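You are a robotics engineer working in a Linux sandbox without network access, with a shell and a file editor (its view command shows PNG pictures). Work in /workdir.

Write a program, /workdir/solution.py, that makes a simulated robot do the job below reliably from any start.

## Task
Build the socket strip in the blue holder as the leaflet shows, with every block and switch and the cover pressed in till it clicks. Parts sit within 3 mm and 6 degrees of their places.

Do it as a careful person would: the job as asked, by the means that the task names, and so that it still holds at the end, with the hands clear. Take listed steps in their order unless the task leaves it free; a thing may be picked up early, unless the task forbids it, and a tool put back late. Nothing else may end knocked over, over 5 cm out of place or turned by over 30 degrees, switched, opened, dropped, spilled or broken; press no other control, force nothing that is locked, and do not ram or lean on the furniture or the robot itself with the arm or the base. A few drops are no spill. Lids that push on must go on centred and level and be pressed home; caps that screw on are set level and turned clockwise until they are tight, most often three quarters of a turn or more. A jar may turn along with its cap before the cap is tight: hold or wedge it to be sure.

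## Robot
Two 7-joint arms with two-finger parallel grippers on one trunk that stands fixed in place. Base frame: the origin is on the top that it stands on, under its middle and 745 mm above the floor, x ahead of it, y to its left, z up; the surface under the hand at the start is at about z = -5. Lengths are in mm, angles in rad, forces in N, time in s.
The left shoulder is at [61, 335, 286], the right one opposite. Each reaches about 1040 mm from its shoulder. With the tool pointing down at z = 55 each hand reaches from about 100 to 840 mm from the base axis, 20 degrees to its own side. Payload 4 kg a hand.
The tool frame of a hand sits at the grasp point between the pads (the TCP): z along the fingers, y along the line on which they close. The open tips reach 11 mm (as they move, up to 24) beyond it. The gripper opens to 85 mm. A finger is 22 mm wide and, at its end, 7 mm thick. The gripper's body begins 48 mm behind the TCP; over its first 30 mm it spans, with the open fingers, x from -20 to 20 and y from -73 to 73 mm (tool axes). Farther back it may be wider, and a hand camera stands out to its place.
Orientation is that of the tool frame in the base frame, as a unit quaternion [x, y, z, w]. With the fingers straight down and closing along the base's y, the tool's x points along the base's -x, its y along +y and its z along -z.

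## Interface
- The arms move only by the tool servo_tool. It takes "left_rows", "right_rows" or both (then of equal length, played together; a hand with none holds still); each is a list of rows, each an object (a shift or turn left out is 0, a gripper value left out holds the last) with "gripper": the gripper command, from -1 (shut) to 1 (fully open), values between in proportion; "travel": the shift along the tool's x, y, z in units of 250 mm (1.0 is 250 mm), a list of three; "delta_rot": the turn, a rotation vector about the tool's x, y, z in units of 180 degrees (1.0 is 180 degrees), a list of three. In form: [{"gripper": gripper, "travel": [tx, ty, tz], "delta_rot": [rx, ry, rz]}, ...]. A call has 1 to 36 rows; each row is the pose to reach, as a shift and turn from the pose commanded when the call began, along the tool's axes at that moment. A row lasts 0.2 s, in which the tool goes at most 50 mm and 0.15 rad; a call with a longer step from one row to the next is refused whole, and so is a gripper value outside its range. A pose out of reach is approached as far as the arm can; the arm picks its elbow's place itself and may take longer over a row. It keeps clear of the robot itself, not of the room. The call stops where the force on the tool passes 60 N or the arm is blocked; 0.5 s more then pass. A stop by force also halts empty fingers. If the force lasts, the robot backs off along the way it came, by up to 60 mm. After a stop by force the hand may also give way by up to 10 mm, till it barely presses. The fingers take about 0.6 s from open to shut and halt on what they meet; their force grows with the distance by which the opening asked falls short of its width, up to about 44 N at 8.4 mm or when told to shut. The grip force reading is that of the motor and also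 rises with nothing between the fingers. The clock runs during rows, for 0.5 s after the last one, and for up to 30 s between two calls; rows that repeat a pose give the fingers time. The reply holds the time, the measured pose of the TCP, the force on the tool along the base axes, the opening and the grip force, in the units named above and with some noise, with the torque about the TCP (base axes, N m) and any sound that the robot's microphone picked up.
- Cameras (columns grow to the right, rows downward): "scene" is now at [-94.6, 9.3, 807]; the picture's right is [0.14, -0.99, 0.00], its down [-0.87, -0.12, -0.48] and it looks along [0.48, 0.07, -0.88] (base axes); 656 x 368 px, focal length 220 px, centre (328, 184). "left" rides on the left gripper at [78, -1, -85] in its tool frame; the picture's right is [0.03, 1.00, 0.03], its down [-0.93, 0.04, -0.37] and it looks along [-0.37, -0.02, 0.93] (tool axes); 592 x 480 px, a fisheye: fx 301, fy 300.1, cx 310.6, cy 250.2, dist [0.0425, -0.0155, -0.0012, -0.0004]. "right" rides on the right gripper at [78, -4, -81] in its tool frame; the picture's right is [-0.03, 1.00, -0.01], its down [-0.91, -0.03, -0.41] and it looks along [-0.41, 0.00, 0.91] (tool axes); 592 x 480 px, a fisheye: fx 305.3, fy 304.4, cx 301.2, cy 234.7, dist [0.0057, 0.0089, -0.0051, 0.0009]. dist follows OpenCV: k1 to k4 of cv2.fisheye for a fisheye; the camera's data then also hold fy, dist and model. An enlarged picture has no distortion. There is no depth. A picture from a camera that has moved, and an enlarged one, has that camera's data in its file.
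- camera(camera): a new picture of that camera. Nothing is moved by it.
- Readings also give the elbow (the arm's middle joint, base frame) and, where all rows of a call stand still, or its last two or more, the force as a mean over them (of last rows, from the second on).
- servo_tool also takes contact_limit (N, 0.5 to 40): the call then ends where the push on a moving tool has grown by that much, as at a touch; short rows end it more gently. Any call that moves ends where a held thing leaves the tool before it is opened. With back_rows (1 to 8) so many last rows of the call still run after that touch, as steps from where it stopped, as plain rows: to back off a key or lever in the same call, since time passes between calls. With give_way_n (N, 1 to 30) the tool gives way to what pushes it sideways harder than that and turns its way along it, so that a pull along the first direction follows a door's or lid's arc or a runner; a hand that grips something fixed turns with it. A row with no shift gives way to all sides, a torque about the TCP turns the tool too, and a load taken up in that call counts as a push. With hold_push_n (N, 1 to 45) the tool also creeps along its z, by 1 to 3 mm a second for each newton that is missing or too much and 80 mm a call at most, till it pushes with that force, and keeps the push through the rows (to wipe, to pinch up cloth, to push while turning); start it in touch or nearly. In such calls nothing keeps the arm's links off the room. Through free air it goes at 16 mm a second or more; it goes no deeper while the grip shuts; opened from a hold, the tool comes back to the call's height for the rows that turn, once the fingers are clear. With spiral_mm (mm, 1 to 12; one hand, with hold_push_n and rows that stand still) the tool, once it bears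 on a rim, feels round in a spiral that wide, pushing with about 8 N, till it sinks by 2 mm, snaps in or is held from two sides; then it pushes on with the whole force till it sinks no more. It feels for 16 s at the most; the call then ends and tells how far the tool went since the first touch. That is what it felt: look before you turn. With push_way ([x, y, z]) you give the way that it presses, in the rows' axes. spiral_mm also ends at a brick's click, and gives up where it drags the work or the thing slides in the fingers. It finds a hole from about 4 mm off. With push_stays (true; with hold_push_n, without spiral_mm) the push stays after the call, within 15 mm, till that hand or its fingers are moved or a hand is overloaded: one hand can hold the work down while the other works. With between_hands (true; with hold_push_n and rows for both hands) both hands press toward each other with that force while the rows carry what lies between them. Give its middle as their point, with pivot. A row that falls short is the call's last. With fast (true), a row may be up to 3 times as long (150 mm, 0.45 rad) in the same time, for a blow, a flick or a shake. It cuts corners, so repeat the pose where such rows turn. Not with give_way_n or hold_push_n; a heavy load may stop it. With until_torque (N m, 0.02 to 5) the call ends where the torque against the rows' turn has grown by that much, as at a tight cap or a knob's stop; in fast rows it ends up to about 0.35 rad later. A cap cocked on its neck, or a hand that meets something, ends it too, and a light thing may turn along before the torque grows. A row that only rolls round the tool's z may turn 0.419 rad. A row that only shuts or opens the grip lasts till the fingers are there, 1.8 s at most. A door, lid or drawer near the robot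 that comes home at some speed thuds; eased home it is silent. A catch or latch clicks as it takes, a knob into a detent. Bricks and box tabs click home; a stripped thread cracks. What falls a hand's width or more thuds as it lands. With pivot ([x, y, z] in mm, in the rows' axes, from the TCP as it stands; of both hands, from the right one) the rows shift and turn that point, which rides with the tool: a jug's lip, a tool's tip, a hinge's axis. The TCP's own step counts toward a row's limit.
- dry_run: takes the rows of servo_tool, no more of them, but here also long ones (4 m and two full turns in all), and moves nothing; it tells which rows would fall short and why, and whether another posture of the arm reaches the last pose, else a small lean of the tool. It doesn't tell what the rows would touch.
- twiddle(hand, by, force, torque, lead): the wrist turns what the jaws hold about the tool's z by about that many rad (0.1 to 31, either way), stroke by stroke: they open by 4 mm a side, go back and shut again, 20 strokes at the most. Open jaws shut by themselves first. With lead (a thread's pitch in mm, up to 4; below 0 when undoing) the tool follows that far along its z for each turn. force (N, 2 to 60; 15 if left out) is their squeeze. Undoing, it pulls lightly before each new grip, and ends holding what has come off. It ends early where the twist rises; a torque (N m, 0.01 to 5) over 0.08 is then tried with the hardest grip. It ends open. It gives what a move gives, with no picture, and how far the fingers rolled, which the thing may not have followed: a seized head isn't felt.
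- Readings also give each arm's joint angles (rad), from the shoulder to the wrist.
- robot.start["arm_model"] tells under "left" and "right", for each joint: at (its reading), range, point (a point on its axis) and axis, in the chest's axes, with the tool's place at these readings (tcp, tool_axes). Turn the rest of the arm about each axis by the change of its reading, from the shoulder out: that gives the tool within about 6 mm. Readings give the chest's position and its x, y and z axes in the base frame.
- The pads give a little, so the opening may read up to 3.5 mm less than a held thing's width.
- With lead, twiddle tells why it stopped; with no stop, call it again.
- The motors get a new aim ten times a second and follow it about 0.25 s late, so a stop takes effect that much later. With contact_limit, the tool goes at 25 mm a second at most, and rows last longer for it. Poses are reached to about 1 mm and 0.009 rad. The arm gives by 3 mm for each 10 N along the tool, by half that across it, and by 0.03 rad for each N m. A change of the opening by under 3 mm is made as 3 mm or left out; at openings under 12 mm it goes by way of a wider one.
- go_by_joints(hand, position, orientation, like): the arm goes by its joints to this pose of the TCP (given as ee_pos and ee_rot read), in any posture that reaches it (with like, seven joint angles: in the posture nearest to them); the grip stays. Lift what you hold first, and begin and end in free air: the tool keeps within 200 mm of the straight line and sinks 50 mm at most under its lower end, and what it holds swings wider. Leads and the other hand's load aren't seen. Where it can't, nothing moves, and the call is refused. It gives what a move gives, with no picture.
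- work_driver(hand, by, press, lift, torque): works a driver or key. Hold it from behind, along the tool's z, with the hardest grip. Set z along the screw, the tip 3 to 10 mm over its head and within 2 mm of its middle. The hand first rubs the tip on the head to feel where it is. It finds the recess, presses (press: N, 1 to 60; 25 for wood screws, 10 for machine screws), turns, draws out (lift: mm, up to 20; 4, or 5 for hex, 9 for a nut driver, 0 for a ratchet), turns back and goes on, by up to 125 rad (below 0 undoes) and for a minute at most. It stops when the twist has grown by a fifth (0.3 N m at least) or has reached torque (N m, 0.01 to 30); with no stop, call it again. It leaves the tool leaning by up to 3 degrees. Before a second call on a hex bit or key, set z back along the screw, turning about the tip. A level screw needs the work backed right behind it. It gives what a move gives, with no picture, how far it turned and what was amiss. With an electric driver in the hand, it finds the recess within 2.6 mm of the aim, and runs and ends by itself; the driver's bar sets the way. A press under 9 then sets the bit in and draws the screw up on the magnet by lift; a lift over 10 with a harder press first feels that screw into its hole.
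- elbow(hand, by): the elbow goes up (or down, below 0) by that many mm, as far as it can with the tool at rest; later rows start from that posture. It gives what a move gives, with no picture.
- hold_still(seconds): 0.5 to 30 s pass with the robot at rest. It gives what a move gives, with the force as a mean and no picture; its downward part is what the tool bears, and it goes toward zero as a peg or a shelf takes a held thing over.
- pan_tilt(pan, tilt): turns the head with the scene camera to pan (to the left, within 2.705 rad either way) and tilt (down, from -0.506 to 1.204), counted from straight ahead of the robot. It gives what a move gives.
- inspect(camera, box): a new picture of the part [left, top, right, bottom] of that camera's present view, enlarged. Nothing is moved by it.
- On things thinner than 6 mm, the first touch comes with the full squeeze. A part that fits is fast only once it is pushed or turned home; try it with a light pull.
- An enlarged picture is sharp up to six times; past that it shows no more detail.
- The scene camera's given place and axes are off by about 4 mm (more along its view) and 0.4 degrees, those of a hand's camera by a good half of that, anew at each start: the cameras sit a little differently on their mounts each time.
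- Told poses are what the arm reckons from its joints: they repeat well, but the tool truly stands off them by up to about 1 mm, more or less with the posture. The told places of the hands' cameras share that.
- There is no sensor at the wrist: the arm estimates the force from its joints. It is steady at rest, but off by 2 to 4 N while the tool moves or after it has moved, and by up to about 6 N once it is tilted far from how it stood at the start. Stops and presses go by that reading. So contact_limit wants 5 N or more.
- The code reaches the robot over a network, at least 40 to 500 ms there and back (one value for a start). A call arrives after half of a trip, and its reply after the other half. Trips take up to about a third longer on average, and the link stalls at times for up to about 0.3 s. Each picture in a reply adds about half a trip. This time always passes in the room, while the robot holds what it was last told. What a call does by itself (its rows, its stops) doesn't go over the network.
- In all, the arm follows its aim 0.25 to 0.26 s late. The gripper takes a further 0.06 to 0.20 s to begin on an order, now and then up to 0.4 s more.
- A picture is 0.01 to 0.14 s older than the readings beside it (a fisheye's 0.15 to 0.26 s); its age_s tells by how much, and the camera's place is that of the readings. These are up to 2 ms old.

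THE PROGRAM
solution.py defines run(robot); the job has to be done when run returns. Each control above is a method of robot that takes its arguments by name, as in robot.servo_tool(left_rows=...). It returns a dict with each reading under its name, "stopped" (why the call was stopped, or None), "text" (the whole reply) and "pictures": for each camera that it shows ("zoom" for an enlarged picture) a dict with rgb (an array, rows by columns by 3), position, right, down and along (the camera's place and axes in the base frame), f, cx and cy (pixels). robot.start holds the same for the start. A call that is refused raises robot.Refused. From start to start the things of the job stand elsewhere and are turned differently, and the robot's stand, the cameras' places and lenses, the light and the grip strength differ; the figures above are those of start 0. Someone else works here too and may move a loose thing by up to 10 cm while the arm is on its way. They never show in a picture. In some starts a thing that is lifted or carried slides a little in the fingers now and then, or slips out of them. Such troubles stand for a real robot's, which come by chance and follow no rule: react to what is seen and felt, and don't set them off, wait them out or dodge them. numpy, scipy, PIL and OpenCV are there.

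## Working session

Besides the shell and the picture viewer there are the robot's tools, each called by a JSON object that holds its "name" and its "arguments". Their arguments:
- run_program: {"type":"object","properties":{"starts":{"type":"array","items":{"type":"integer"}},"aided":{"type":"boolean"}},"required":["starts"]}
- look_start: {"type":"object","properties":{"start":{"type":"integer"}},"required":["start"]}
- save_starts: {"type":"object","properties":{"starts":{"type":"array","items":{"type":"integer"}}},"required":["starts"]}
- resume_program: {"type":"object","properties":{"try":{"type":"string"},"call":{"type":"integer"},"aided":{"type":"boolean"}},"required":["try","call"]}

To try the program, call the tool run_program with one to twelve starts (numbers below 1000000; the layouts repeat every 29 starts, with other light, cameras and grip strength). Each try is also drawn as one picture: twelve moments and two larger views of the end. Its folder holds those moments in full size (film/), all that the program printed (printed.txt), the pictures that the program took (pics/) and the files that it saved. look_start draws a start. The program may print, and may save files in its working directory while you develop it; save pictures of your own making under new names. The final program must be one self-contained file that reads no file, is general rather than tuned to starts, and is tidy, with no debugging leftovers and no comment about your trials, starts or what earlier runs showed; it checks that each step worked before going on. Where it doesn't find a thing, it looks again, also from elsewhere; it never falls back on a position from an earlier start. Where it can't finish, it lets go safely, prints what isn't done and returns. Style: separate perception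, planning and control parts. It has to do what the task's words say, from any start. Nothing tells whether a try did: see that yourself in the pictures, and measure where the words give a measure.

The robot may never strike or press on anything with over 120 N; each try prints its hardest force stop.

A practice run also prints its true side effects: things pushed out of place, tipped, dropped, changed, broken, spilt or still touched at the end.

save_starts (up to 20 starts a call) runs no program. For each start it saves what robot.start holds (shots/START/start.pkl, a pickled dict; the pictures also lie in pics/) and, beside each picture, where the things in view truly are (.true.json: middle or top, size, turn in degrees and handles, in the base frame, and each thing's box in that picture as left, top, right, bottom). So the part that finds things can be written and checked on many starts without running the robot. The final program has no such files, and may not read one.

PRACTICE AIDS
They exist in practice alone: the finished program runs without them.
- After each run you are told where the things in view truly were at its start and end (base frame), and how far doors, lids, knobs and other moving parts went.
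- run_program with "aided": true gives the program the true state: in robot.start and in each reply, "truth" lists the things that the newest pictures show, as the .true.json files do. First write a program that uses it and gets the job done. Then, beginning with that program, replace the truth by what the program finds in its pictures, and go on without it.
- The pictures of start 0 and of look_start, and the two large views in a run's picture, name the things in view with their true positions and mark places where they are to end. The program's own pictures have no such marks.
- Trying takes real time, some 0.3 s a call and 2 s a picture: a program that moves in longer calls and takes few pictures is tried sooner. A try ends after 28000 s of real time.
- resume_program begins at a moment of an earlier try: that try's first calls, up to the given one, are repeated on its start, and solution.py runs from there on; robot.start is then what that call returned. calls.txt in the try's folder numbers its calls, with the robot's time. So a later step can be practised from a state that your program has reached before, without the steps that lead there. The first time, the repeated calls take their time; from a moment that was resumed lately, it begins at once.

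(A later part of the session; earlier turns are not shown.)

```bash
cd /workdir && cat src/50_space.py src/55_plan.py
```

```text
# ======================================================================
# Planning: free space and ways through it
# ======================================================================

CARRY_HEIGHT = 95.0
SIGHT_LINE = unit((-0.25, 0, 1))


class Space:
    """The room that one arm has among solids, clutter and its own stand."""

    def __init__(self, chain, solids, clutter, table_z):
        self.chain, self.clutter, self.table_z = chain, clutter, table_z
        self.origins = np.array([box.pose.p for box in solids])[:, None]
        self.axes = np.array([box.pose.R for box in solids])
        self.halves = np.array([box.half for box in solids])[:, None]
        self.radii = np.array([box.radius for box in solids])[:, None]

    def to_solids(self, points, which=slice(None)):
        d = np.abs((points - self.origins[which]) @ self.axes[which]) - self.halves[which]
        return np.linalg.norm(np.maximum(d, 0), axis=-1) + np.minimum(d.max(-1), 0) - self.radii[which]

    def gaps(self, points, which=slice(None)):
        return np.minimum(self.to_solids(points, which).min(0, initial=np.inf), self.clutter.distance(points))

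    def room(self, balls):
        """The least gap between these balls and anything else; gaps over 30 mm are not told apart."""
        points, radii = balls[:, :3], balls[:, 3]
        middle = points.mean(0, keepdims=True)
        near = self.to_solids(middle)[:, 0] < (np.linalg.norm(points - middle, axis=1) + radii).max() + 30
        return min((self.gaps(points, near) - radii).min(), 30.0)

    def clearance(self, q, opening, load=None):
        """The least gap round the hand, the forearm and a load (points in the tool's frame)."""
        elbow, wrist, tool = self.chain.links(q)
        hand = hand_balls(round(opening))
        if load is not None:
            hand = np.concatenate([as_balls(load, 0), hand])
        hand = np.column_stack([tool(hand[:, :3]), hand[:, 3]])
        if (hand[:, 2] - hand[:, 3]).min() < self.table_z + 1.5:
            return -1.0
        arm = as_balls(np.concatenate([np.linspace(wrist, elbow, 6), [(elbow + self.chain.shoulder) / 2]]), 55)
        own = min((box.distance(hand[:, :3]) - hand[:, 3]).min() for box in self.chain.stand(q))
        slim = hand[:, 3] < 10
        return min(own, self.room(hand[slim]), self.room(np.concatenate([hand[~slim], arm])))

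    def descent(self, tool, bend, opening, least):
        """The least clearance on the way straight down to a tool pose; -1 if under least or out of reach."""
        rise = lifted(tool, self.table_z).p[2] - tool.p[2]
        postures = [self.chain.posture(tool.raised(rise * share), bend) for share in (0, 1, 0.3, 0.65, -0.15)]
        if any(q is None for q in postures) or np.abs(postures[0] - postures[1]).max() > 0.9:
            return -1.0
        gaps = []
        for q in postures[:-1]:
            gaps.append(self.clearance(q, opening))
            if gaps[-1] < least:
                return -1.0
        return min(gaps)

    def way(self, start, goal, opening, load=None):
        """Postures that lead from start to goal with the joints turning evenly in between, or None."""
        a, b = (self.chain.tool(q)(FINGERTIPS) for q in (start, goal))
        aside = unit(np.cross(EZ, b - a + 1e-3))
        least = min(8.0, *(self.clearance(q, opening, load) - 1 for q in (start, goal)))
        for rise, bulge, count in product((0, 60, 150, 260), (0, 90, -90, 200, -200), (1, 2, 4, 7)):
            if count == 1 and (rise or bulge):
                continue
            shares = (1 - np.cos(np.linspace(0, np.pi, count + 1))) / 2 if rise else np.linspace(0, 1, count + 1)
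            stops = [self.chain.with_tips_at(start + (goal - start) * share,
                                             a + (b - a) * share + EZ * rise + aside * bulge * np.sin(np.pi * share))
                     for share in shares[1:-1]] + [goal]
            postures = [q for here, there in zip([start] + stops, stops)
                        for q in np.linspace(here, there, int(np.abs(there - here) @ JOINT_LEVERS / 25) + 2)[1:]]
            heights = [self.chain.tool(q)(FINGERTIPS)[2] for q in postures]
            if min(a[2], b[2]) - 15 < min(heights) and max(heights) < max(a[2], b[2]) + rise + 30 and all(
                    self.clearance(q, opening, load) > least for q in postures[::5] + postures):
                return stops
        return None


def lifted(tool, table_z):
    """A tool pose raised to the height at which things are carried."""
    return tool.raised(max(0.0, table_z + CARRY_HEIGHT - tool(FINGERTIPS)[2]))


def sights_round(direction, bearings, elevations, distances):
    """Offsets of an eye round a direction, with angles in degrees."""
    return [turn(EZ * (heading(direction) + bearing)) @ turn(-EY * elevation) @ EX * distance
            for bearing, elevation, distance in product(np.radians(bearings), np.radians(elevations), distances)]


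def viewpoint(mount, eye, target, yaw=0.0):
    """The tool pose from which the hand's camera looks from eye at target, past the fingers."""
    upright = turn(EZ * yaw) @ FINGERS_DOWN
    R = swing(upright @ SIGHT_LINE, unit(np.subtract(target, eye))) @ upright
    return Pose(eye - R @ mount.p, R)


# ======================================================================
# Planning: grasps and carries
# ======================================================================

BACK_WALL = Box.between((730, -2000, -100), (900, 2000, 1500))
FINGER_MARGIN, LEAST_ENTRY = 5.0, 3.3
ENTRY_DEPTHS = {"rail": 10.0, "cover": 8.0}
CARRY_COST, CHANGE_OF_HANDS_COST, AVERSION = 30.0, 12.0, 20.0

# Where the camera stands for a survey, where it looks and how the hand is turned; an idle arm waits at its last.
SURVEY_HEIGHT = 430.0
STATIONS = {"right": [((330, -60), (350, -110), 70), ((220, -130), (180, -70), -70),
                      ((320, -380), (330, -300), -70), ((300, -600), (280, -420), 0)],
            "left": [((340, 130), (370, 130), -70), ((220, 130), (190, 80), 70), ((330, 400), (350, 380), 70),
                     ((340, 400), (290, 420), -60), ((240, 620), (240, 480), 0)]}


class Grasp:
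    """A way for one hand to hold a part; hold is the tool's pose in the part's frame."""

    def __init__(self, side, hold, width, cost=0.0):
        self.side, self.hold, self.width, self.cost = side, hold, width, cost
        self.opening = max(width + 2 * FINGER_MARGIN, 13.0)


class Visit:
    """A hand coming down to a part's pose with a grasp, from the posture q above it."""

    def __init__(self, grasp, pose, q, into_seat=False):
        self.grasp, self.pose, self.q, self.into_seat = grasp, pose, q, into_seat

    def room(self, space, tool, least):
        """The clearance of the hand, open and shut, on its way down to a tool pose; -1 if under least."""
        gap = space.descent(tool, np.sign(self.q[5]), self.grasp.opening, least)
        return gap if gap < 0 else min(gap, space.descent(tool, np.sign(self.q[5]), self.grasp.width, least))


def grasps_of(shape):
    """Grasps across each axis of a box-like part, from all round, that leave room for the table."""
    corners = np.concatenate([box.corners() for box in shape.solids])
    middle, half = (corners.max(0) + corners.min(0)) / 2, shape.half
    angles = np.radians(np.add.outer((0, 90, 180, 270), (0, 10, 20, 27, 40, 50, 63, 70, 80)).ravel())
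    for axis, sign, angle, depth in product(range(3), (1, -1), angles, (12.0, 6.5)):
        closing, width = np.eye(3)[axis] * sign, np.ptp(corners[:, axis])
        approach = turn(np.eye(3)[axis] * angle)[:, axis - 1]
        corner = PAD_HALF_WIDTH * np.sqrt(np.maximum(1 - approach ** 2, 0))
        depths = np.minimum(depth - 0.5 * corner * (depth < 10), 2 * half - 2.3 - corner)
        tips = np.where((np.abs(approach) > 0.4) & (half < 40), np.sign(approach) * (depths - half), 0)
        tips[axis] = middle[axis]
        if width < FULL_OPENING - 2 * FINGER_MARGIN:
            hold = Pose(tips - approach * tip_reach(width), np.array([np.cross(closing, approach), closing, approach]).T)
            yield from (Grasp(side, hold, width, (1, 0, 10)[axis] + 5 * (depth < 10)) for side in SIDES)


def lean_of(tool):
    """The angle in degrees between the fingers and straight down."""
    return np.degrees(np.arccos(np.clip(-tool.R[2, 2], -1, 1)))


def effort(start, goal):
    return 2.0 * np.abs(goal - start).max() + np.abs(goal - start) @ JOINT_LEVERS / 600


def entry_height(part, scale):
    """How far above its seat a part is when its foot is level with the rim of the base."""
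    return RIM_Z * scale + part.shape.half[2] - part.seat.p[2]


class Planner:
    """Chooses hands, grasps and postures from the arms' present postures and what is on the bench."""

    def __init__(self, bench, arms):
        self.bench, self.arms = bench, arms
        self.waiting = {side: self.station(side, *STATIONS[side][-1]) for side in SIDES}
        self.shunned = []

    def station(self, side, eye, target, yaw):
        arm = self.arms[side]
        return arm.chain.posture(viewpoint(arm.mount, np.array([*eye, SURVEY_HEIGHT]), (*target, 0), np.radians(yaw)), 1)

    def other(self, side):
        return self.arms[SIDES[side == "left"]]

    def is_waiting(self, arm):
        return arm.tool.gap(arm.chain.tool(self.waiting[arm.side]))[0] < 10

    def space(self, side, but=(), other_q=None):
        """The room for one arm, with the other one waiting unless its posture is given."""
        other = self.other(side)
        solids = other.chain.solids(self.waiting[other.side] if other_q is None else other_q)
        solids += [box.grown((2, 2, 0)) for part in self.bench.blocks if part.seated and part not in but
                   for box in part.solids()]
        return Space(self.arms[side].chain, [*solids, *MAST, BACK_WALL, *self.bench.solids(but)],
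                     self.bench.clutter, self.bench.table_z)

    def postures(self, side, tool, after=None):
        """The postures that reach a tool pose, each with the cost of getting there now or after a visit."""
        if after and after.grasp.side == side:
            start, cost = after.q, 0.0
        else:
            start, cost = self.arms[side].q, CHANGE_OF_HANDS_COST * bool(after or not self.is_waiting(self.other(side)))
        found = (self.arms[side].chain.posture(tool, bend) for bend in (1, -1))
        return [(cost + effort(start, q) + self.aversion(side, q), q) for q in found if q is not None and abs(q[5]) > 0.25]

    def shun(self, side, q):
        """Makes a posture dearer, so that another try goes about it in another way."""
        self.shunned.append((side, q))

    def aversion(self, side, q):
        return sum(AVERSION for whose, bad in self.shunned if whose == side and np.abs(q - bad).max() < 0.12)

    def rests(self, part, space):
        """Poses in which a block can be set down on a free spot, near its way to the base."""
        if part not in self.bench.blocks:
            return []
        spots, goal = self.bench.clutter.spots, (self.bench.base.pose @ part.seat).p
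        room = np.minimum(space.gaps(spots + 8 * EZ), space.gaps(spots + 60 * EZ))
        detour = np.linalg.norm(spots - part.pose.p, axis=1) + np.linalg.norm(spots - goal, axis=1)
        merit, chosen = np.minimum(room, 80) - 0.06 * detour, []
        for spot in spots[room > 38][np.argsort(-merit[room > 38])]:
            if len(chosen) < 10 and all(np.linalg.norm(spot - other) > 90 for other in chosen):
                chosen.append(spot)
        faces = [Pose(R=self.bench.base.pose.R @ turn(axis * QUARTER)) for axis in (0 * EX, EX, -EX, EY, -EY)]
        return [rest for face in faces for spot in chosen
                for rest in yaws(45, rest=face.moved(spot).raised(np.abs(face.R[2]) @ part.shape.half))]

    def hazard(self, space, part, visit):
        """The cost of a visit's lack of room; infinite if the hand does not fit."""
        tool, least = visit.pose @ visit.grasp.hold, 1.5
        if visit.into_seat:
            tool, least = tool.raised(entry_height(part, self.bench.scale) - LEAST_ENTRY), 0.7
        gap = visit.room(space, tool, least)
        return np.inf if gap < least else max(0.0, 7 - gap) * (0.5 if visit.into_seat else 2)

    def route(self, part):
        """The cheapest chain of visits, taking and leaving by turns, that brings a part into its seat."""
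        spaces = {side: self.space(side, [part]) for side in SIDES}
        grasps, rests = list(grasps_of(part.shape)), self.rests(part, spaces["left"])
        seats = yaws(180, rest=self.bench.base.pose @ part.seat)[part.kind == "cover":]

        def next_visits(chain):
            last = chain[-1] if chain else None
            if len(chain) % 2:
                options = [(last.grasp, pose) for pose in seats + rests]
            else:
                options = [(grasp, last.pose if last else part.pose) for grasp in grasps]
            for grasp, pose in options:
                _, slant, down = pose.R[2] @ grasp.hold.R
                into_seat = pose in seats
                if abs(slant) < 0.3 and down < (-0.85 if into_seat else -0.4):
                    tool = lifted(pose @ grasp.hold, self.bench.table_z)
                    cost = (lean_of(tool) / 10) ** 2 * (5 if into_seat else 0.2 if down < -0.6 else 0.8)
                    cost += (CARRY_COST + grasp.cost) / 2
                    for travel, q in self.postures(grasp.side, tool, last):
                        yield cost + travel, Visit(grasp, pose, q, into_seat)

        def still_to_pay(chain):
            if len(chain) % 2:
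                carries = 0.5 + np.searchsorted((30, 66, 156), lean_of(chain[-1].grasp.hold))
            else:
                carries = 0 if chain[-1].into_seat else 2 - round(chain[-1].pose.R[2, 2])
            return 1.4 * CARRY_COST * carries

        order, done = count(), set()
        queue = [(0.0, next(order), 0.0, [], True)]
        while queue and len(done) < 250:
            _, _, cost, chain, checked = heappop(queue)
            state = chain and (chain[-1].grasp if len(chain) % 2 else chain[-1].pose) or None
            if state in done:
                continue
            if not checked:
                steps = [(self.hazard(spaces[chain[-1].grasp.side], part, chain[-1]), chain)]
            elif chain and chain[-1].into_seat:
                log('route',part,cost,len(done),[(v.grasp.side[0],round(lean_of(v.pose@v.grasp.hold)),round(v.grasp.width),int(v.grasp.cost),*v.pose.p[:2].round().astype(int).tolist()) for v in chain])  #dbg
                return chain
            else:
                done.add(state)
                steps = [(extra, chain + [visit]) for extra, visit in next_visits(chain)]
            for extra, longer in steps:
                if extra < np.inf:
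                    heappush(queue, (cost + extra + still_to_pay(longer), next(order), cost + extra, longer, not checked))
        return None

    def lowest(self, visit, tool, heights):
        """The first of some heights over a tool pose at which the hand of a visit has room to open, or None."""
        space = self.space(visit.grasp.side)
        return next((height for height in heights if visit.room(space, tool.raised(height), 0.3) > 0), None)

    def aside(self, visit):
        """A tool pose beside that of a visit, from which the camera sees past what the hand holds."""
        space = self.space(visit.grasp.side)
        tool = space.chain.tool(visit.q)
        poses = [tool.moved(tool.R[:, 1] * shift) for shift in (60, -60, 45, -45, 30, -30)]
        return next((pose for pose in poses if space.descent(pose, np.sign(visit.q[5]), FULL_OPENING, 8) > 0), tool)

    def press(self, part):
        """The visit that presses a part home with the fingertips, or None; on the cover they straddle the blocks."""
        spaces, options = {side: self.space(side, self.bench.parts) for side in SIDES}, []
        seat, top = self.bench.base.pose @ part.seat, max(box.corners()[:, 2].max() for box in part.shape.solids)
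        width = 40 * self.bench.scale if part is self.bench.cover else 0.0
        for side, rest, lean in product(SIDES, yaws(180 if width else 90), (0, 7, -7, 14, -14, 20, -20, 27, -27)):
            R = rest.R @ turn(EY * np.radians(lean)) @ FINGERS_DOWN
            lowest = EZ * tip_reach(width) - EX * PAD_HALF_WIDTH * np.sign(lean and R[2, 0])
            grasp = Grasp(side, Pose(EZ * top - R @ lowest, R), width)
            options += [(cost + (lean / 10) ** 2 * 8, Visit(grasp, seat, q))
                        for cost, q in self.postures(side, lifted(seat @ grasp.hold, self.bench.table_z))]
        for _, visit in sorted(options, key=lambda option: option[0]):
            if spaces[visit.grasp.side].descent(seat @ visit.grasp.hold, np.sign(visit.q[5]), width, 2.0) > 0:
                log('press', visit.grasp.side, lean_of(visit.grasp.hold))  #dbg
                return visit
        return None

    def outlook(self, point, sights):
        """Side and posture from which a camera sees a point from one of some offsets, or None."""
        options = []
        for side, sight, yaw in product(SIDES, sights, np.radians(range(0, 360, 45))):
            tool = viewpoint(self.arms[side].mount, point + sight, point, yaw)
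            options += [(cost + lean_of(tool) / 20, side, q, sight) for cost, q in self.postures(side, tool)]
        for _, side, q, sight in sorted(options, key=lambda option: option[0]):
            space, ray = self.space(side), point + np.linspace(50 * unit(sight), sight, 30)
            stand = min(box.distance(ray).min() for box in self.arms[side].chain.stand(q))
            if min(stand, space.gaps(ray).min()) > 15 and space.clearance(q, FULL_OPENING) > 20:
                return side, q
        return None
```

```bash
cd /workdir && cat src/60_arm.py src/70_build.py
```

```text
# ======================================================================
# Control: one arm
# ======================================================================

TOUCH_FORCE, MOST_GIVE = 10.0, 45.0


class Setback(Exception):
    """A step did not work out."""


class Arm:
    """Moves one arm and keeps track of its commanded pose (aim) and of its readings."""

    def __init__(self, robot, side):
        self.robot, self.side, self.chain = robot, side, Chain(side)
        self.clicked = self.calibrated = False
        self.note(robot.start)
        self.aim = self.tool
        self.optics = robot.camera(camera=side)["pictures"][side]
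        self.mount = self.told_mount = self.tool.inverse() @ Lens.told_pose(self.optics)

    def note(self, reply):
        position, rotation, joints, opening = (
            reply[f"{self.side}_{name}"] for name in ("ee_pos", "ee_rot", "joint angles", "width"))
        self.tool = Pose(position, Rotation.from_quat(rotation).as_matrix())
        self.q, self.opening = np.array(joints) * self.chain.signs, np.clip(opening, 0, FULL_OPENING + 0.5)
        self.force = reply[f"{self.side}_wrist_force"]  #dbg
        self.clicked |= any(sound in str(reply.get("heard")) for sound in ("snap", "click"))

    def play(self, poses, **options):
        """Runs one row to each pose."""
        for first in range(0, len(poses), 36):
            batch = poses[first:first + 36]
            steps = [self.aim.inverse() @ pose for pose in batch]
            rows = [{"travel": (step.p / 250).tolist(), "delta_rot": (rotvec_of(step.R) / np.pi).tolist()}
                    for step in steps]
            reply = self.robot.servo_tool(**{f"{self.side}_rows": rows}, **options)
            self.conclude(reply, batch[-1])

    def conclude(self, reply, aim):
        self.note(reply)
        self.aim = aim
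        if reply["stopped"] or "out of reach" in reply["text"]:
            self.aim = self.tool
            raise Setback(f"the {self.side} arm fell short: {reply['stopped'] or 'out of reach'}")

    def move(self, *poses, pace=18.0, **options):
        """Goes in straight lines through these poses, pace mm a row."""
        rows = []
        for a, b in zip((self.aim, *poses), poses):
            distance, angle = a.gap(b)
            steps = int(max(distance / pace, angle / 0.08)) + 1
            rows += [a.towards(b, (k + 1) / steps) for k in range(steps)]
        self.play(rows, **options)

    def feel(self, pose):
        """Goes to a pose slowly; a touch on the way is a setback."""
        self.move(pose, pace=5.0, contact_limit=TOUCH_FORCE)

    def settle(self):
        """Takes out what the arm misses its aim by."""
        pose = self.aim
        for _ in range(3):
            if np.greater(self.tool.gap(pose), (0.5, 0.004)).any():
                self.aim = pose.towards(self.tool, 0.8)
                self.play([pose, pose])

    def push(self, forces):
        """Presses straight down with one force after the other till it clicks, lets up, and tells how low the tool got."""
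        self.clicked = False
        with suppress(Setback):
            for force in forces:
                if not self.clicked:
                    self.play([self.aim] * 8, hold_push_n=force, give_way_n=2.5, push_way=(-self.aim.R[2]).tolist())
                    log('push', force, self.tool.p, self.force, self.clicked, np.degrees(self.tool.gap(self.aim)[1]))  #dbg
        self.aim = lowest = self.tool
        self.move(lowest.raised(MOST_GIVE), pace=8.0)
        self.aim = self.tool
        return lowest

    def grope(self):
        """Feels round with what the hand holds till that sinks into a hole."""
        with suppress(Setback):
            self.play([self.aim] * 2, hold_push_n=12.0, spiral_mm=3.0, push_way=(-self.aim.R[2]).tolist())
        self.aim = self.tool

    def travel(self, postures):
        for q in postures:
            pose = self.chain.tool(q)
            try:
                self.conclude(self.robot.go_by_joints(hand=self.side, position=pose.p.tolist(),
                                                      orientation=Rotation.from_matrix(pose.R).as_quat().tolist(),
                                                      like=(q * self.chain.signs).tolist()), pose)
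            except self.robot.Refused:
                self.move(pose)

    def grip(self, opening):
        rows = [{"gripper": float(2 * min(opening, FULL_OPENING) / FULL_OPENING - 1)}]
        self.note(self.robot.servo_tool(**{f"{self.side}_rows": rows}))

    def holds(self, width):
        return max(width - 3.5, 0.9) < self.opening < width + 1.5

    def picture(self, box):
        self.note(self.robot.hold_still(seconds=0.5))
        picture = self.robot.inspect(camera=self.side, box=[int(edge) for edge in box])["pictures"]["zoom"]
        self.tool = Lens.told_pose(picture) @ self.told_mount.inverse()
        fingers = [finger.grown(0.7).placed(self.tool) for finger in finger_boxes(self.opening)]
        return View(picture, self.side, self.tool, self.mount).block([*fingers, *self.chain.stand(self.q), *MAST])

    def look(self, spots, radius):
        """An enlarged view round each of the spots that the camera takes in."""
        lens, views = Lens(self.optics, self.tool @ self.mount), []
        for spot in spots:
            if lens.within(lens.project(spot), 10):
                half = np.clip(lens.f[0] * radius / np.linalg.norm(spot - lens.camera.p), 50, 150)
                middle = np.clip(lens.project(spot), half, lens.size - half)
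                views.append(self.picture([*(middle - half), *(middle + half)]))
        return views

    def calibrate(self):
        """Corrects the camera's place on the hand by its view of the open fingers."""
        self.grip(FULL_OPENING)
        pixels = Lens(self.optics, self.mount).project(pad_edges(FULL_OPENING).points * [1.5, 1.15, 1.3])
        error, share = camera_error(self.picture([*pixels.min(0) - 5, *pixels.max(0) + 5]), self.opening)
        log('cal', self.side, error, share)  #dbg
        if share > 0.5:
            self.mount, self.calibrated = self.mount.nudged(error), True


# ======================================================================
# Control: the job
# ======================================================================

SURVEY_BOX = (130, 30, 470, 330)
MOST_SETBACKS, MOST_STEPS = 6, 24


class Builder:
    """Builds the strip part by part, and looks before and after each move."""

    def __init__(self, robot):
        self.bench = Bench()
        self.arms = {side: Arm(robot, side) for side in SIDES}
        self.planner = Planner(self.bench, self.arms)
        self.surveys = 0

    def build(self):
        for arm in self.arms.values():
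            with suppress(Setback):
                arm.move(arm.aim.raised(max(0.0, Clutter.TALL + 70 - arm.aim.p[2])))
        self.persist(self.survey, lambda: self.bench.base.pose)
        self.persist(self.read_leaflet, lambda: self.bench.order)
        for part in self.bench.order:
            self.planner.shunned.clear()
            self.persist(partial(self.advance, part), lambda: part.seated)

    def persist(self, step, done):
        """Repeats a step till its goal is met, and gives up after too many setbacks."""
        setbacks = 0
        for _ in range(MOST_STEPS):
            try:
                step()
            except Setback as setback:
                log('SETBACK', setback)  #dbg
                setbacks += 1
                if setbacks == MOST_SETBACKS:
                    raise setback
                self.raise_hands()
                self.bench.in_doubt = True
            if done():
                return
        raise Setback("no headway")

    def advance(self, part):
        """Does the next thing that a part needs on its way into the strip."""
        log('--', part)  #dbg
        if part.entered:
            self.press(part)
        elif self.bench.in_doubt or not part.pose:
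            self.survey()
            if not part.pose:
                raise Setback(f"the {part} is nowhere to be seen")
        elif part.hides_its_top():
            self.examine(part)
        else:
            self.carry(part)

    def withdraw(self):
        self.raise_hands()
        for side in SIDES * 2:
            with suppress(Setback):
                self.park(self.arms[side])

    # Getting about

    def raise_hands(self):
        for arm in self.arms.values():
            with suppress(Setback):
                self.rise(arm)

    def rise(self, arm):
        above = lifted(arm.aim, self.bench.table_z)
        if above.gap(arm.aim)[0] > 1:
            arm.move(above)

    def steer(self, arm, q, load=None):
        way = self.planner.space(arm.side, other_q=self.planner.other(arm.side).q).way(arm.q, q, arm.opening, load)
        try:
            if way is None:
                raise Setback(f"no free way for the {arm.side} arm")
            arm.travel(way)
        except Setback:
            self.planner.shun(arm.side, q)
            raise

    def park(self, arm):
        if not self.planner.is_waiting(arm):
            self.steer(arm, self.planner.waiting[arm.side])

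    def go(self, side, q, load=None):
        """Brings an arm into a posture once the other has made room, and returns it."""
        try:
            self.park(self.planner.other(side))
        except Setback:
            self.park(self.arms[side])
            self.park(self.planner.other(side))
        self.steer(self.arms[side], q, load)
        return self.arms[side]

    # Looking

    def survey(self):
        """Looks over the whole table, each time from other places, and finds what is on it."""
        views, shift = [], turn(EZ * 2.4 * self.surveys)[:2, 0] * (60 if self.surveys else 0)
        self.surveys += 1
        for side, stations in STATIONS.items():
            for q in (self.planner.station(side, eye + shift, target, yaw) for eye, target, yaw in stations):
                with suppress(Setback):
                    if q is not None:
                        arm, other = self.go(side, q), self.planner.other(side)
                        if not arm.calibrated:
                            arm.calibrate()
                        views.append(arm.picture(SURVEY_BOX).block(other.chain.solids(other.q)))
        keep('survey', views, self.bench)  #dbg
        if not self.bench.take_stock(views):
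            raise Setback("the holder, the rack or the leaflet is not in sight")
        for view in views:
            self.arms[view.side].mount = view.tool.inverse() @ view.camera
        log('bench', self.bench.scale, self.bench.table_z, [(str(t), t.pose and t.pose.p.round(1).tolist()) for t in self.bench.kit])  #dbg

    def look_from(self, point, sights, radius):
        """Views of a point from one of some offsets."""
        outlook = self.planner.outlook(point, sights)
        if not outlook:
            return []
        arm = self.go(*outlook)
        self.planner.shun(*outlook)
        arm.grip(FULL_OPENING)
        return arm.look([point], radius)

    def read_leaflet(self):
        leaflet = self.bench.leaflet.pose
        sights = sights_round(leaflet.R[:, 2], (0, 25, -25), (45, 30), (300, 380))
        for view in self.look_from(leaflet(np.mean(LEAFLET_SWITCH_SPOTS, 0)), sights, 75):
            keep('leaflet', [view], leaflet)  #dbg
            colours = read_leaflet(view, leaflet)
            if colours:
                return self.bench.assign_seats(colours)
        raise Setback("the leaflet cannot be read")

    def examine(self, part):
        """Looks at the ends of a lying block till it has seen the top."""
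        views = []
        for end in (part.pose.R[:, 2], -part.pose.R[:, 2]):
            if not part.examined:
                views += self.look_from(part.pose.p, sights_round(end, (25, -25, 45, -45), (45, 35), (230, 300)), 40)
                if views:
                    self.confirm(part, views)
        part.examined = True

    def confirm(self, part, views):
        if not self.bench.confirm(part, views):
            raise Setback(f"the {part} is not where it was")

    def sight_base(self, arm, part, leave, hold):
        """Measures the base from above a seat, past the held part, and returns the seat's pose."""
        seat = self.bench.base.pose.inverse() @ leave.pose
        if part is self.bench.cover:
            arm.move(self.planner.aside(leave))
        views = arm.look(leave.pose(part.shape.spots()), 60)
        if not self.bench.confirm_base(views, [box.placed(arm.tool @ hold.inverse()) for box in part.shape.solids]):
            raise Setback("the base is not where it was")
        return self.bench.base.pose @ seat

    def check_hold(self, arm, part, grasp):
        """The tool's pose in the frame of the part as that now sits in the fingers."""
        pose = arm.tool @ grasp.hold.inverse()
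        hold = arm.holds(grasp.width) and fit_hold(arm.look(pose(part.shape.spots()), 34), part.shape, grasp.hold)
        if not hold:
            raise Setback(f"the {part} has slipped")
        return hold

    # Handling

    def carry(self, part):
        """Takes a part and leaves it in its seat, or on the table in a pose that is nearer to that."""
        route = self.planner.route(part)
        if not route:
            raise Setback(f"no way to bring the {part} to its seat")
        take, leave = route[:2]
        grasp, arm = take.grasp, self.go(take.grasp.side, take.q)
        arm.grip(max(grasp.opening, 45))
        self.confirm(part, arm.look(part.pose(part.shape.spots()), 40))
        if np.greater(part.pose.gap(take.pose), (6, 0.15)).any():
            return
        tool, load = part.pose @ grasp.hold, grasp.hold.local(part.shape.body.surface(12))
        self.pick(arm, part, take, tool)
        origin, part.pose = part.pose, None
        try:
            self.rise(arm)
            self.go(arm.side, leave.q, load)
            hold = self.check_hold(arm, part, grasp)
            (self.insert if leave.into_seat else self.set_down)(arm, part, leave, hold)
        except Setback:
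            self.planner.shun(arm.side, leave.q)
            self.put_back(arm, take, tool, load)
            part.pose = origin
            raise
        part.pose, part.entered = arm.tool @ hold.inverse() if leave.into_seat else leave.pose, leave.into_seat
        arm.grip(grasp.opening)
        self.rise(arm)

    def pick(self, arm, part, take, tool):
        arm.grip(take.grasp.opening)
        try:
            self.lower(arm, tool)
            arm.grip(0)
            log('grip', take.grasp.width, arm.opening)  #dbg
            if not arm.holds(take.grasp.width):
                raise Setback(f"the fingers missed the {part}")
        except Setback:
            self.planner.shun(arm.side, take.q)
            arm.grip(take.grasp.opening)
            raise

    def lower(self, arm, tool):
        arm.move(lifted(tool, self.bench.table_z), tool.raised(35))
        arm.feel(tool)
        arm.settle()

    def set_down(self, arm, part, leave, hold):
        tool = leave.pose @ hold
        if self.planner.lowest(leave, tool, [0.0]) is None:
            raise Setback(f"no room to set the {part} down")
        self.lower(arm, tool.raised(3))
        arm.move(tool.raised(-0.5), pace=2.0)

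    def insert(self, arm, part, leave, hold):
        """Lowers a part into its seat as far as the fingers have room."""
        tool = self.sight_base(arm, part, leave, hold) @ hold
        rim = entry_height(part, self.bench.scale)
        height = self.planner.lowest(leave, tool, np.arange(rim - ENTRY_DEPTHS.get(part.kind, 7.0), rim - 2.4, 0.5))
        if height is None:
            raise Setback(f"no room to put the {part} in")
        self.lower(arm, tool.raised(rim + 3))
        arm.move(tool.raised(height), pace=2.0)
        log('insert', rim, height, arm.tool.p - tool.p)  #dbg
        if arm.tool.p[2] - tool.p[2] > rim - 0.2 * (rim - height):
            arm.grope()
            log('groped', arm.tool.p - tool.p)  #dbg
        if arm.tool.p[2] - tool.p[2] > rim - 0.2 * (rim - height):
            raise Setback(f"the {part} does not go in")

    def put_back(self, arm, take, tool, load):
        """Returns what is still in the fingers to where it was taken."""
        with suppress(Setback):
            self.rise(arm)
            if arm.opening > 0.9:
                self.steer(arm, take.q, load)
                self.lower(arm, tool)
        with suppress(Setback):
            if arm.opening > 0.9 and arm.tool.p[2] > tool.p[2] + 35:
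                arm.feel(arm.aim.raised(self.bench.table_z + 12 - arm.aim(FINGERTIPS)[2]))
        arm.grip(max(take.grasp.opening, arm.opening + 6))

    def press(self, part):
        """Presses a part home with the fingertips, harder and harder till it clicks."""
        plan = self.planner.press(part)
        if not plan:
            raise Setback(f"no way to press the {part}")
        arm = self.go(plan.grasp.side, plan.q)
        self.planner.shun(arm.side, plan.q)
        arm.grip(plan.grasp.width)
        tool, rim = plan.pose @ plan.grasp.hold, entry_height(part, self.bench.scale)
        self.lower(arm, tool.raised(5 if part in self.bench.rails else rim + 2))
        proud = arm.push((12,) if part in self.bench.rails else (15, 28, 38, 45)).p[2] - tool.p[2]
        log('proud', proud, 'from', tool.p)  #dbg
        self.rise(arm)
        part.seated = -4.5 < proud < (3.0 if arm.clicked or not self.bench.base.examined else 1.5)
        if not part.seated:
            part.entered = proud > 0 and self.planner.aversion(arm.side, plan.q) < 2 * AVERSION
            raise Setback(f"the {part} does not go home")
        if len(part.shape.solids) == 1 and part is not self.bench.cover:
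            self.bench.base.pose, self.bench.base.examined = self.bench.base.pose.raised(proud + PAD_GIVE), True
        part.pose = self.bench.base.pose @ part.seat


def run(robot):
    robot = Spy(robot)  #dbg
    builder = Builder(robot)
    robot.builder = builder  #dbg
    try:
        builder.build()
    except (Setback, robot.Refused) as trouble:
        print(f"Stopped: {trouble}.")
    builder.withdraw()
    missing = [str(part) for part in builder.bench.parts if not part.seated]
    print(f"Not done: {', '.join(missing)}." if missing else "The socket strip is built.")
```

```bash
cd /workdir && for f in build.py ed.py prelude.py rep.sh ctx.sh show.py common.py plantest.py; do echo "=== $f"; cat dev/$f; done; ls runs; ls runs/020* | head -30; du -sh runs data
```

```text
=== build.py
import glob,sys,re
s=''.join(open(f).read() for f in sorted(glob.glob('/workdir/src/*.py')))
if 'final' in sys.argv: s=''.join(l for l in s.splitlines(True) if not l.rstrip().endswith('#dbg'))
else: s+=open('/workdir/dev/prelude.py').read()+''.join(open(a).read() for a in sys.argv[1:])
compile(s,'s','exec'); open('/workdir/solution.py','w').write(s); print(len(s.splitlines()),'lines')
=== ed.py
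def sub(f,a,b,n=1):
    p='/workdir/src/'+[x for x in __import__('os').listdir('/workdir/src') if x.startswith(f)][0]; s=open(p).read()
    assert s.count(a)>=1,(f,a)
    assert n==0 or s.count(a)==n,(f,a,s.count(a))
    open(p,'w').write(s.replace(a,b))
def between(f,a,b,new):
    p='/workdir/src/'+[x for x in __import__('os').listdir('/workdir/src') if x.startswith(f)][0]; s=open(p).read()
    i=s.index(a); j=s.index(b,i+1) if b else len(s)
    open(p,'w').write(s[:i]+new+s[j:])
=== prelude.py

import pickle, time, traceback, zlib
np.set_printoptions(precision=2, suppress=True, linewidth=200, legacy='1.25')
_T = [0.0, time.time(), 0, []]
def log(*a):
    with open('log.txt', 'a') as f:
        print(f'[{_T[0]:.0f} {time.time()-_T[1]:.0f} c{Spy.n}]', *[round(float(x), 2) if isinstance(x, (float, np.floating)) else x for x in a], file=f)
def _flat(o):
    if type(o).__name__ in ('View', 'Pose', 'Box', 'Edges', 'Shape', 'Thing'):
        d = {k: _flat(x) for k, x in o.__dict__.items() if k not in ('tones', 'bare', 'paints', 'slopes', 'softened')}
        if 'rgb' in d: d['rgb'] = d['rgb'].astype(np.uint8); d['depths'] = d['depths'].astype(np.float16)
        return dict(d, __c=type(o).__name__)
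    if type(o).__name__ == 'Bench':
        return dict(scale=o.scale, table_z=o.table_z, things=[(_flat(t.pose), _flat(t.seat), t.examined, t.entered, t.seated) for t in [o.leaflet] + o.kit])
    if isinstance(o, dict): return {k: _flat(x) for k, x in o.items()}
    if isinstance(o, (list, tuple)): return [_flat(x) for x in o]
    return o
def keep(name, views, extra):
    _T[2] += 1; log('keep', f'k{_T[2]:03d}{name}')
    pickle.dump(_flat(dict(views=views, extra=extra, truth=_T[3])), open(f'k{_T[2]:03d}{name}.pkl', 'wb'))
class Spy:
    n = 0
    def __init__(s, r): s.r = r; s.start = r.start; s.Refused = r.Refused
    def __getattr__(s, k):
        def f(**kw):
            try: r = getattr(s.r, k)(**kw)
            except s.r.Refused as e: log('REFUSED', k, e); raise
            Spy.n += 1; _T[0] = r.get('time', _T[0])
            if r.get('stopped') or r.get('heard'): log('EVENT', k, str(r.get('stopped'))[:150], r.get('heard'))
            if k == 'inspect' and r.get('truth'):
                _T[3] = r['truth']
            return r
        return f
=== rep.sh
#!/bin/bash
# summary of a batch
for d in $(ls -d /workdir/runs/$1_start* | sort -V); do echo "== $(basename $d) $(tail -n1 $d/log.txt | cut -d']' -f1)] $(tail -n 2 $d/printed.txt | tr '\n' ' ' | cut -c1-110)"; grep -E "SETBACK|REFUSED|groped|EVENT.*stopped" $d/log.txt | sed 's/; the commanded.*//; s/servo_tool //' | cut -c1-${3:-130} | head -${2:-12}; done
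=== ctx.sh
#!/bin/bash
# ctx.sh run pattern before after [max]
grep -vE "bench|[-]- |faces" /workdir/runs/$1/log.txt | sed -E 's/^\[[0-9]+ [0-9]+ /[/; s/; the commanded.*//; s/ +/ /g' | awk '/ keep /{k=$3; next} {print $0, k; k=""}' | grep -E -m ${5:-9} -B$3 -A$4 "$2" | cut -c1-${W:-170}
=== show.py
exec(open('/workdir/dev/common.py').read())
ims=[];names=[]; cols=3; sc=.8
for a in sys.argv[1:]:
    if a[0]=='c': cols=int(a[1:]); continue
    if a[0]=='s': sc=float(a[1:]); continue
    if '_' in a: run=a; continue
    d=K(run,a); V=d['views']; e=d['extra']
    if d['kind']=='base': shape,pose=e[:2]; pose=fit_pose(V,shape,pose,(2,2,.7,0,0,.003),CLOSE_REACHES[1:])[0]
    if d['kind']=='hold': shape,h=e; pose=V[0].tool@(fit_hold(V,shape,h) or h).inverse()
    if d['kind']=='confirm': shape=shape_of(e[0],e[2]); pose=fit_level(V,shape,e[1],CLOSE_REACHES,2.*e[3])[0]
    for v in V: ims.append(overlay(v,shape,pose) if d['kind'] in('base','hold','confirm') else img(v)); names.append(f"{run} {a} {d['kind']}")
mont(ims,cols,sc=sc,names=names)
=== common.py
import os; os.environ["OMP_NUM_THREADS"]=os.environ["OPENBLAS_NUM_THREADS"]="1"
import glob,pickle,json,sys,os,time
_src=''.join(open(f).read() for f in sorted(glob.glob('/workdir/src/*.py')))
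open('/tmp/whole.py','w').write(_src)
exec(compile(_src,'/tmp/whole.py','exec'))
np.set_printoptions(precision=2,suppress=True,linewidth=170)
def L(f): 
    p=pickle.load(open(f,'rb'))['pictures']; return p.get('zoom') or list(p.values())[0]
def draw(img,view,pts,col=(0,255,0),r=1):
    for u,v in view.project(pts): 
        if abs(u)<5000 and abs(v)<5000: cv2.circle(img,(int(round(u*8)),int(round(v*8))),int(r*8),col,-1,cv2.LINE_AA,3)
    return img
def img(view): return np.ascontiguousarray(view.rgb.clip(0,255).astype(np.uint8))
def mont(ims,n,out='/tmp/m.png',sc=1,names=None):
    H=max(i.shape[0] for i in ims); W=max(i.shape[1] for i in ims); t=[]
    for k,i in enumerate(ims):
        a=np.zeros((H,W,3),np.uint8); a[:i.shape[0],:i.shape[1]]=i if i.ndim==3 else i[...,None]
        a=cv2.resize(a,None,fx=sc,fy=sc,interpolation=cv2.INTER_AREA if sc<1 else cv2.INTER_CUBIC)
        if names: cv2.putText(a,str(names[k]),(3,14),0,0.45,(0,0,0),3);cv2.putText(a,str(names[k]),(3,14),0,0.45,(255,255,0),1)
        t.append(a)
    while len(t)%n: t.append(t[0]*0)
    cv2.imwrite(out,np.vstack([np.hstack(t[i:i+n]) for i in range(0,len(t),n)])[...,::-1])
def tri(obs):
    A=np.zeros((3,3)); b=np.zeros(3); rays=[]
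    for v,px in obs:
        d=unit(v.camera.R@np.append((np.array(px,float)-v.centre)/v.f,1)); M=np.eye(3)-np.outer(d,d); A+=M; b+=M@v.camera.p; rays.append((M,v.camera.p))
    p=np.linalg.solve(A,b); return p,max(np.linalg.norm(M@(p-c)) for M,c in rays)
def drawbox(im,v,box,col=(0,255,0)):
    c=v.project(box.corners())
    for i in range(8):
        for j in(1,2,4):
            if not i&j and np.abs(c[[i,i|j]]).max()<5000: cv2.line(im,tuple((c[i]*8).astype(int).tolist()),tuple((c[i|j]*8).astype(int).tolist()),col,1,cv2.LINE_AA,3)
    return im
def truth_of(d):
    th={}
    for r in [v[2] for v in d['views']]+[d['zoom'],d['scene']]:
        for t in r.get('truth',[]): th[(t['name'],tuple(t['centre']))]=t
    return list(th.values())
def unflat(o):
    if isinstance(o,dict):
        d={k:unflat(x) for k,x in o.items()}
        if '__c' in d:
            c=globals()[d.pop('__c')]; r=c.__new__(c); r.__dict__.update(d)
            if 'rgb' in d: r.rgb=r.rgb.astype(np.float32); r.softened={}
            if 'blockers' in d:
                r.side=r.source; r.depths=np.full(r.size[::-1]//2+1,np.inf,np.float32)
            return r
        return d
    if isinstance(o,list): return [unflat(x) for x in o]
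    return o
def U(f): return unflat(pickle.load(open(f,'rb')))
def S(s):
    d=U(f'/workdir/data/s{s}.pkl')
    for h in('left','right'):
        v,tool,op,mount=d['cal'][h]; v.tool=tool; x,sh=camera_error(v,op)
        for w in d['views']:
            if w.source==h: w.tool=w.camera@mount.inverse(); w.camera=w.camera.nudged(x); w.block(w.blockers)
    th={(t['name'],tuple(t['centre'])):t for t in d['truth']}
    return d['views'][:8],list(th.values())
def pmap(f,xs):
    import multiprocessing as mp
    cv2.setNumThreads(1)
    with mp.get_context('fork').Pool(2) as p: return p.map(f,xs,1)
def S1(s):
    views,tr=S(s); cams,*r=pickle.load(open(f'/tmp/st{s}.pkl','rb'))
    for v,c in zip(views,cams): v.camera=c
    return views,tr,*r

def topmap(b,views):
    c=b.clutter; h=((c.gaps<0)*np.arange(1,c.gaps.shape[2]+1)).max(2)*c.STEP
    pl=table_places(2,b.table_z,TABLE_LOW-120,TABLE_HIGH+60); num=0;den=1e-9
    for v in views:
        w=v.within(v.project(pl),2)*(v.shows(pl)+.02)*(v.camera.p[2]/np.linalg.norm(pl-v.camera.p,axis=-1))**60; num=num+w[...,None]*v.colours(pl); den=den+w[...,None]
    im=(num/np.maximum(den-1e-9,1e-30)).astype(np.uint8); H=cv2.resize(h,im.shape[1::-1],interpolation=0); col=cv2.applyColorMap(np.clip(H*.9,0,255).astype(np.uint8),cv2.COLORMAP_JET)[...,::-1]
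    im[H>0]=im[H>0]*.4+col[H>0]*.6
    for t in [b.leaflet]+b.kit:
        for bx in t.solids()[:1]: cv2.polylines(im,[cv2.convexHull(((bx.corners()[:,:2]-pl[0,0,:2])/2)[:,::-1].round().astype(np.int32))],True,(0,255,0))
    return im[::-1,::-1]
def report(b,tr):
    out=[]
    for p in b.blocks+[b.cover]:
        T=np.array([t['centre'] for t in tr if (p.colour or p.kind)+' ' in t['name']+' '])
        out.append(p.pose.p-T[np.linalg.norm(T-p.pose.p,axis=1).argmin()] if p.pose else np.ones(3)*99)
    out=np.array(out); e=np.linalg.norm(out,axis=1); return out.mean(0),e.max().round(1),str((b.blocks+[b.cover])[e.argmax()])
def log(*a): print(*[round(float(x),2) if isinstance(x,(float,np.floating)) else x for x in a],flush=True)
def keep(*a): pass
def K(run,n):
    f=glob.glob(f'/workdir/runs/{run}/k{int(n):03d}*.pkl')[0]; d=U(f); d['kind']=os.path.basename(f)[4:-4]
    for v in d['views']: v.depths=v.depths.astype(np.float32)
    return d
def shape_of(name,scale):
    w=name.split(); return (rail_shape() if name=='rail' else cover_shape() if name=='cover' else block_shape(w[-1],w[0] if len(w)>1 else None)).at_scale(scale)
def overlay(v,shape,pose,col=(0,255,0),im=None): return draw(img(v) if im is None else im,v,pose(shape.edges_in(v,pose).points),col,1.2)
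=== plantest.py
exec(open('/workdir/dev/common.py').read())
class A:
    def __init__(s,h,m): s.side=h; s.chain=Chain(h); s.mount=m
    @property
    def tool(s): return s.chain.tool(s.q)
LOG=[]
def log(*a): LOG.append(a)
def f(s):
    b=pickle.load(open(f'/workdir/data/bench{s}.pkl','rb')); d=U(f'/workdir/data/s{s}.pkl'); arms={h:A(h,d['cal'][h][3]) for h in SIDES}; del d
    P=Planner(b,arms)
    for h in SIDES: arms[h].q=P.waiting[h]
    order=[]
    for r,y,ry in zip(b.rails,(SLOT_Y,-SLOT_Y),(RACK_SLOT_Y,-RACK_SLOT_Y)): r.seat=Pose(np.array([0,y,FLOOR_Z+10])*b.scale); r.pose=b.rack.pose@Pose(np.array([0,ry,RACK_RAIL_Z])*b.scale); order.append(r)
    free=list(b.blocks)
    for k,x in zip(POCKETS,pocket_middles()):
        p=[p for p in free if p.kind==k][0]; free.remove(p); p.seat=Pose(np.array([x,0,FLOOR_Z+17])*b.scale)
    order+=sorted(b.blocks,key=lambda p:'mains fuse breaker lamp outlet switch charger'.split().index(p.kind)); b.cover.seat=Pose(EZ*(LIP_Z+16.5)*b.scale); order.append(b.cover); out=[]
    for p in order:
        t=time.time(); r=P.route(p)
        out.append(f"{str(p)[:3]}:"+(''.join(v.grasp.side[0].upper()*(i%2==0)+'>'*(i%2)+str(round(lean_of(v.pose@v.grasp.hold))) for i,v in enumerate(r)) if r else 'NONE')+(f'({time.time()-t:.0f}s)' if time.time()-t>3 else ''))
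        if r: h=r[-1].grasp.side; arms[h].q=r[-1].q; P.other(h).q=P.waiting[P.other(h).side]
        p.pose=b.base.pose@p.seat; pr=P.press(p,p.pose(EZ*p.shape.half[2])); out[-1]+='' if pr and lean_of(pr[2])<1 and pr[0]==h else f'p{pr and pr[0][0]}{pr and round(lean_of(pr[2]))}'
    print(s,' '.join(out),flush=True)
pmap(f,[int(a) for a in sys.argv[1:]] or range(12))
002_start1
003_start0
004_start0
005_start0
006_start0
007_start0
008_start0
009_start0
010_start0
011_start0
011_start1
011_start10
011_start11
011_start2
011_start3
011_start4
011_start5
011_start6
011_start7
011_start8
011_start9
012_start0
013_start0
013_start1
013_start2
013_start3
014_start10
014_start11
014_start4
014_start5
014_start6
014_start7
014_start8
014_start9
015_start0
015_start5
015_start7
016_start0
017_start0
018_start0
019_start0
020_start0
020_start1
020_start3
020_start4
020_start5
020_start7
runs/020_start0:
calls.txt
film
film.png
k001survey.pkl
k002leaflet.pkl
k003confirm.pkl
k004hold.pkl
k005base.pkl
k006confirm.pkl
k007hold.pkl
k008base.pkl
k009confirm.pkl
k010confirm.pkl
k011hold.pkl
k012confirm.pkl
k013hold.pkl
k014base.pkl
k015confirm.pkl
k016confirm.pkl
k017confirm.pkl
k018hold.pkl
k019confirm.pkl
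k020hold.pkl
k021base.pkl
k022confirm.pkl
k023confirm.pkl
k024survey.pkl
k025confirm.pkl
k026hold.pkl
3.2G	runs
451M	data
```

```bash
cd /workdir && dev/rep.sh 020 14 150; df -h /workdir | tail -1
```

```text
== 020_start0 [2257 1933 c1325] Stopped: the left arm fell short: stopped in row 4 (left hand): the held thing left the tool; the commanded po
[460 500 c294] REFUSED go_by_joints it found no way there; nothing moved
[477 519 c304] SETBACK the left arm fell short: out of reach
[1067 1046 c652] SETBACK no room to put the red switch in
[1311 1216 c789] EVENT stopped in row 8 (right hand): the arm was blocked
[1313 1218 c791] SETBACK the yellow switch does not go home
[1520 1378 c899] SETBACK no room to put the green switch in
[1651 1462 c966] SETBACK no room to put the green switch in
[1767 1539 c1023] SETBACK no room to put the green switch in
[2129 1830 c1263] EVENT stopped in row 5 (right hand): the held thing left the tool
[2129 1830 c1263] SETBACK the right arm fell short: stopped in row 5 (right hand): the held thing left the tool
[2157 1852 c1275] EVENT stopped in row 4 (left hand): the held thing left the tool
[2157 1852 c1275] SETBACK the left arm fell short: stopped in row 4 (left hand): the held thing left the tool
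[2185 1872 c1288] EVENT stopped in row 4 (left hand): the held thing left the tool
[2185 1872 c1288] SETBACK the left arm fell short: stopped in row 4 (left hand): the held thing left the tool
== 020_start1 [569 495 c224] Stopped: no way to bring the rail to its seat. Not done: rail, rail, mains, fuse, breaker, lamp, outlet, outle
[174 246 c78] SETBACK no room to put the rail in
[258 300 c108] SETBACK no way to bring the rail to its seat
[335 349 c137] SETBACK no way to bring the rail to its seat
[410 395 c166] SETBACK no way to bring the rail to its seat
[494 446 c195] SETBACK no way to bring the rail to its seat
[569 495 c224] SETBACK no way to bring the rail to its seat
== 020_start3 [1824 1610 c1083] The socket strip is built. 
[214 284 c126] EVENT stopped in row 2 (right hand): it sank and bears again, or is held from two sides
[214 284 c126] groped [ 0.12 -1.81  3.65]
[247 309 c149] SETBACK the fingers missed the mains
[1279 1177 c804] REFUSED go_by_joints it found no way there; nothing moved
[1375 1254 c868] SETBACK the fingers missed the charger
[1479 1324 c907] SETBACK the fingers missed the charger
[1582 1393 c951] SETBACK the fingers missed the charger
== 020_start4 [2448 1977 c1319] The socket strip is built. 
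[457 478 c273] EVENT stopped in row 3 (left hand): the held thing left the tool
[459 479 c275] SETBACK the left arm fell short: stopped in row 3 (left hand): the held thing left the tool
[607 590 c331] SETBACK no room to set the breaker down
[892 827 c482] EVENT stopped in row 8 (right hand): the arm was blocked
[895 829 c484] SETBACK the lamp does not go home
[913 846 c495] EVENT stopped in row 8 (right hand): the arm was blocked (hand on something outside)
[1288 1163 c704] SETBACK no room to put the red switch in
[1424 1256 c768] EVENT stopped in row 7 (right hand): the force on the tool passed its limit at 60 N (the readings are from after the stop)
[1594 1378 c875] EVENT stopped in row 5 (left hand): the held thing left the tool
[1596 1379 c877] SETBACK the left arm fell short: stopped in row 5 (left hand): the held thing left the tool
[1792 1517 c981] REFUSED go_by_joints it found no way there; nothing moved
[1842 1556 c1016] SETBACK no room to put the blue switch in
[2009 1671 c1102] EVENT go_by_joints stopped (left hand): the held thing left the tool
[2011 1672 c1104] SETBACK the left arm fell short: stopped (left hand): the held thing left the tool
== 020_start5 [1862 1603 c1004] The socket strip is built. 
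[634 585 c341] REFUSED go_by_joints it found no way there; nothing moved
[638 591 c342] REFUSED go_by_joints it found no way there; nothing moved
[1047 966 c584] EVENT stopped in row 2 (right hand): it sank and bears again, or is held from two sides
[1047 966 c584] groped [0.31 4.29 7.59]
[1190 1074 c668] REFUSED go_by_joints it found no way there; nothing moved
[1267 1149 c707] groped [-0.76  1.13  7.03]
[1373 1224 c766] SETBACK no room to put the blue switch in
[1510 1304 c818] SETBACK no room to put the blue switch in
[1842 1576 c994] EVENT stopped in row 5 (right hand): the held thing left the tool
[1842 1576 c994] SETBACK the right arm fell short: stopped in row 5 (right hand): the held thing left the tool
== 020_start7 [1525 1332 c814] Stopped: no way to bring the red switch to its seat. Not done: charger, red switch, yellow switch, green switc
[350 376 c229] SETBACK no room to set the fuse down
[475 464 c280] SETBACK no room to set the fuse down
[775 739 c446] EVENT stopped in row 5 (right hand): the force on the tool passed its limit at 60 N (the readings are from after the stop)
[1126 1019 c669] SETBACK no room to set the red switch down
[1192 1074 c698] SETBACK no way to bring the red switch to its seat
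[1279 1141 c727] SETBACK no way to bring the red switch to its seat
[1358 1204 c756] SETBACK no way to bring the red switch to its seat
[1441 1268 c785] SETBACK no way to bring the red switch to its seat
[1525 1332 c814] SETBACK no way to bring the red switch to its seat
/dev/vda        252G  5.0G   77G   7% /
```

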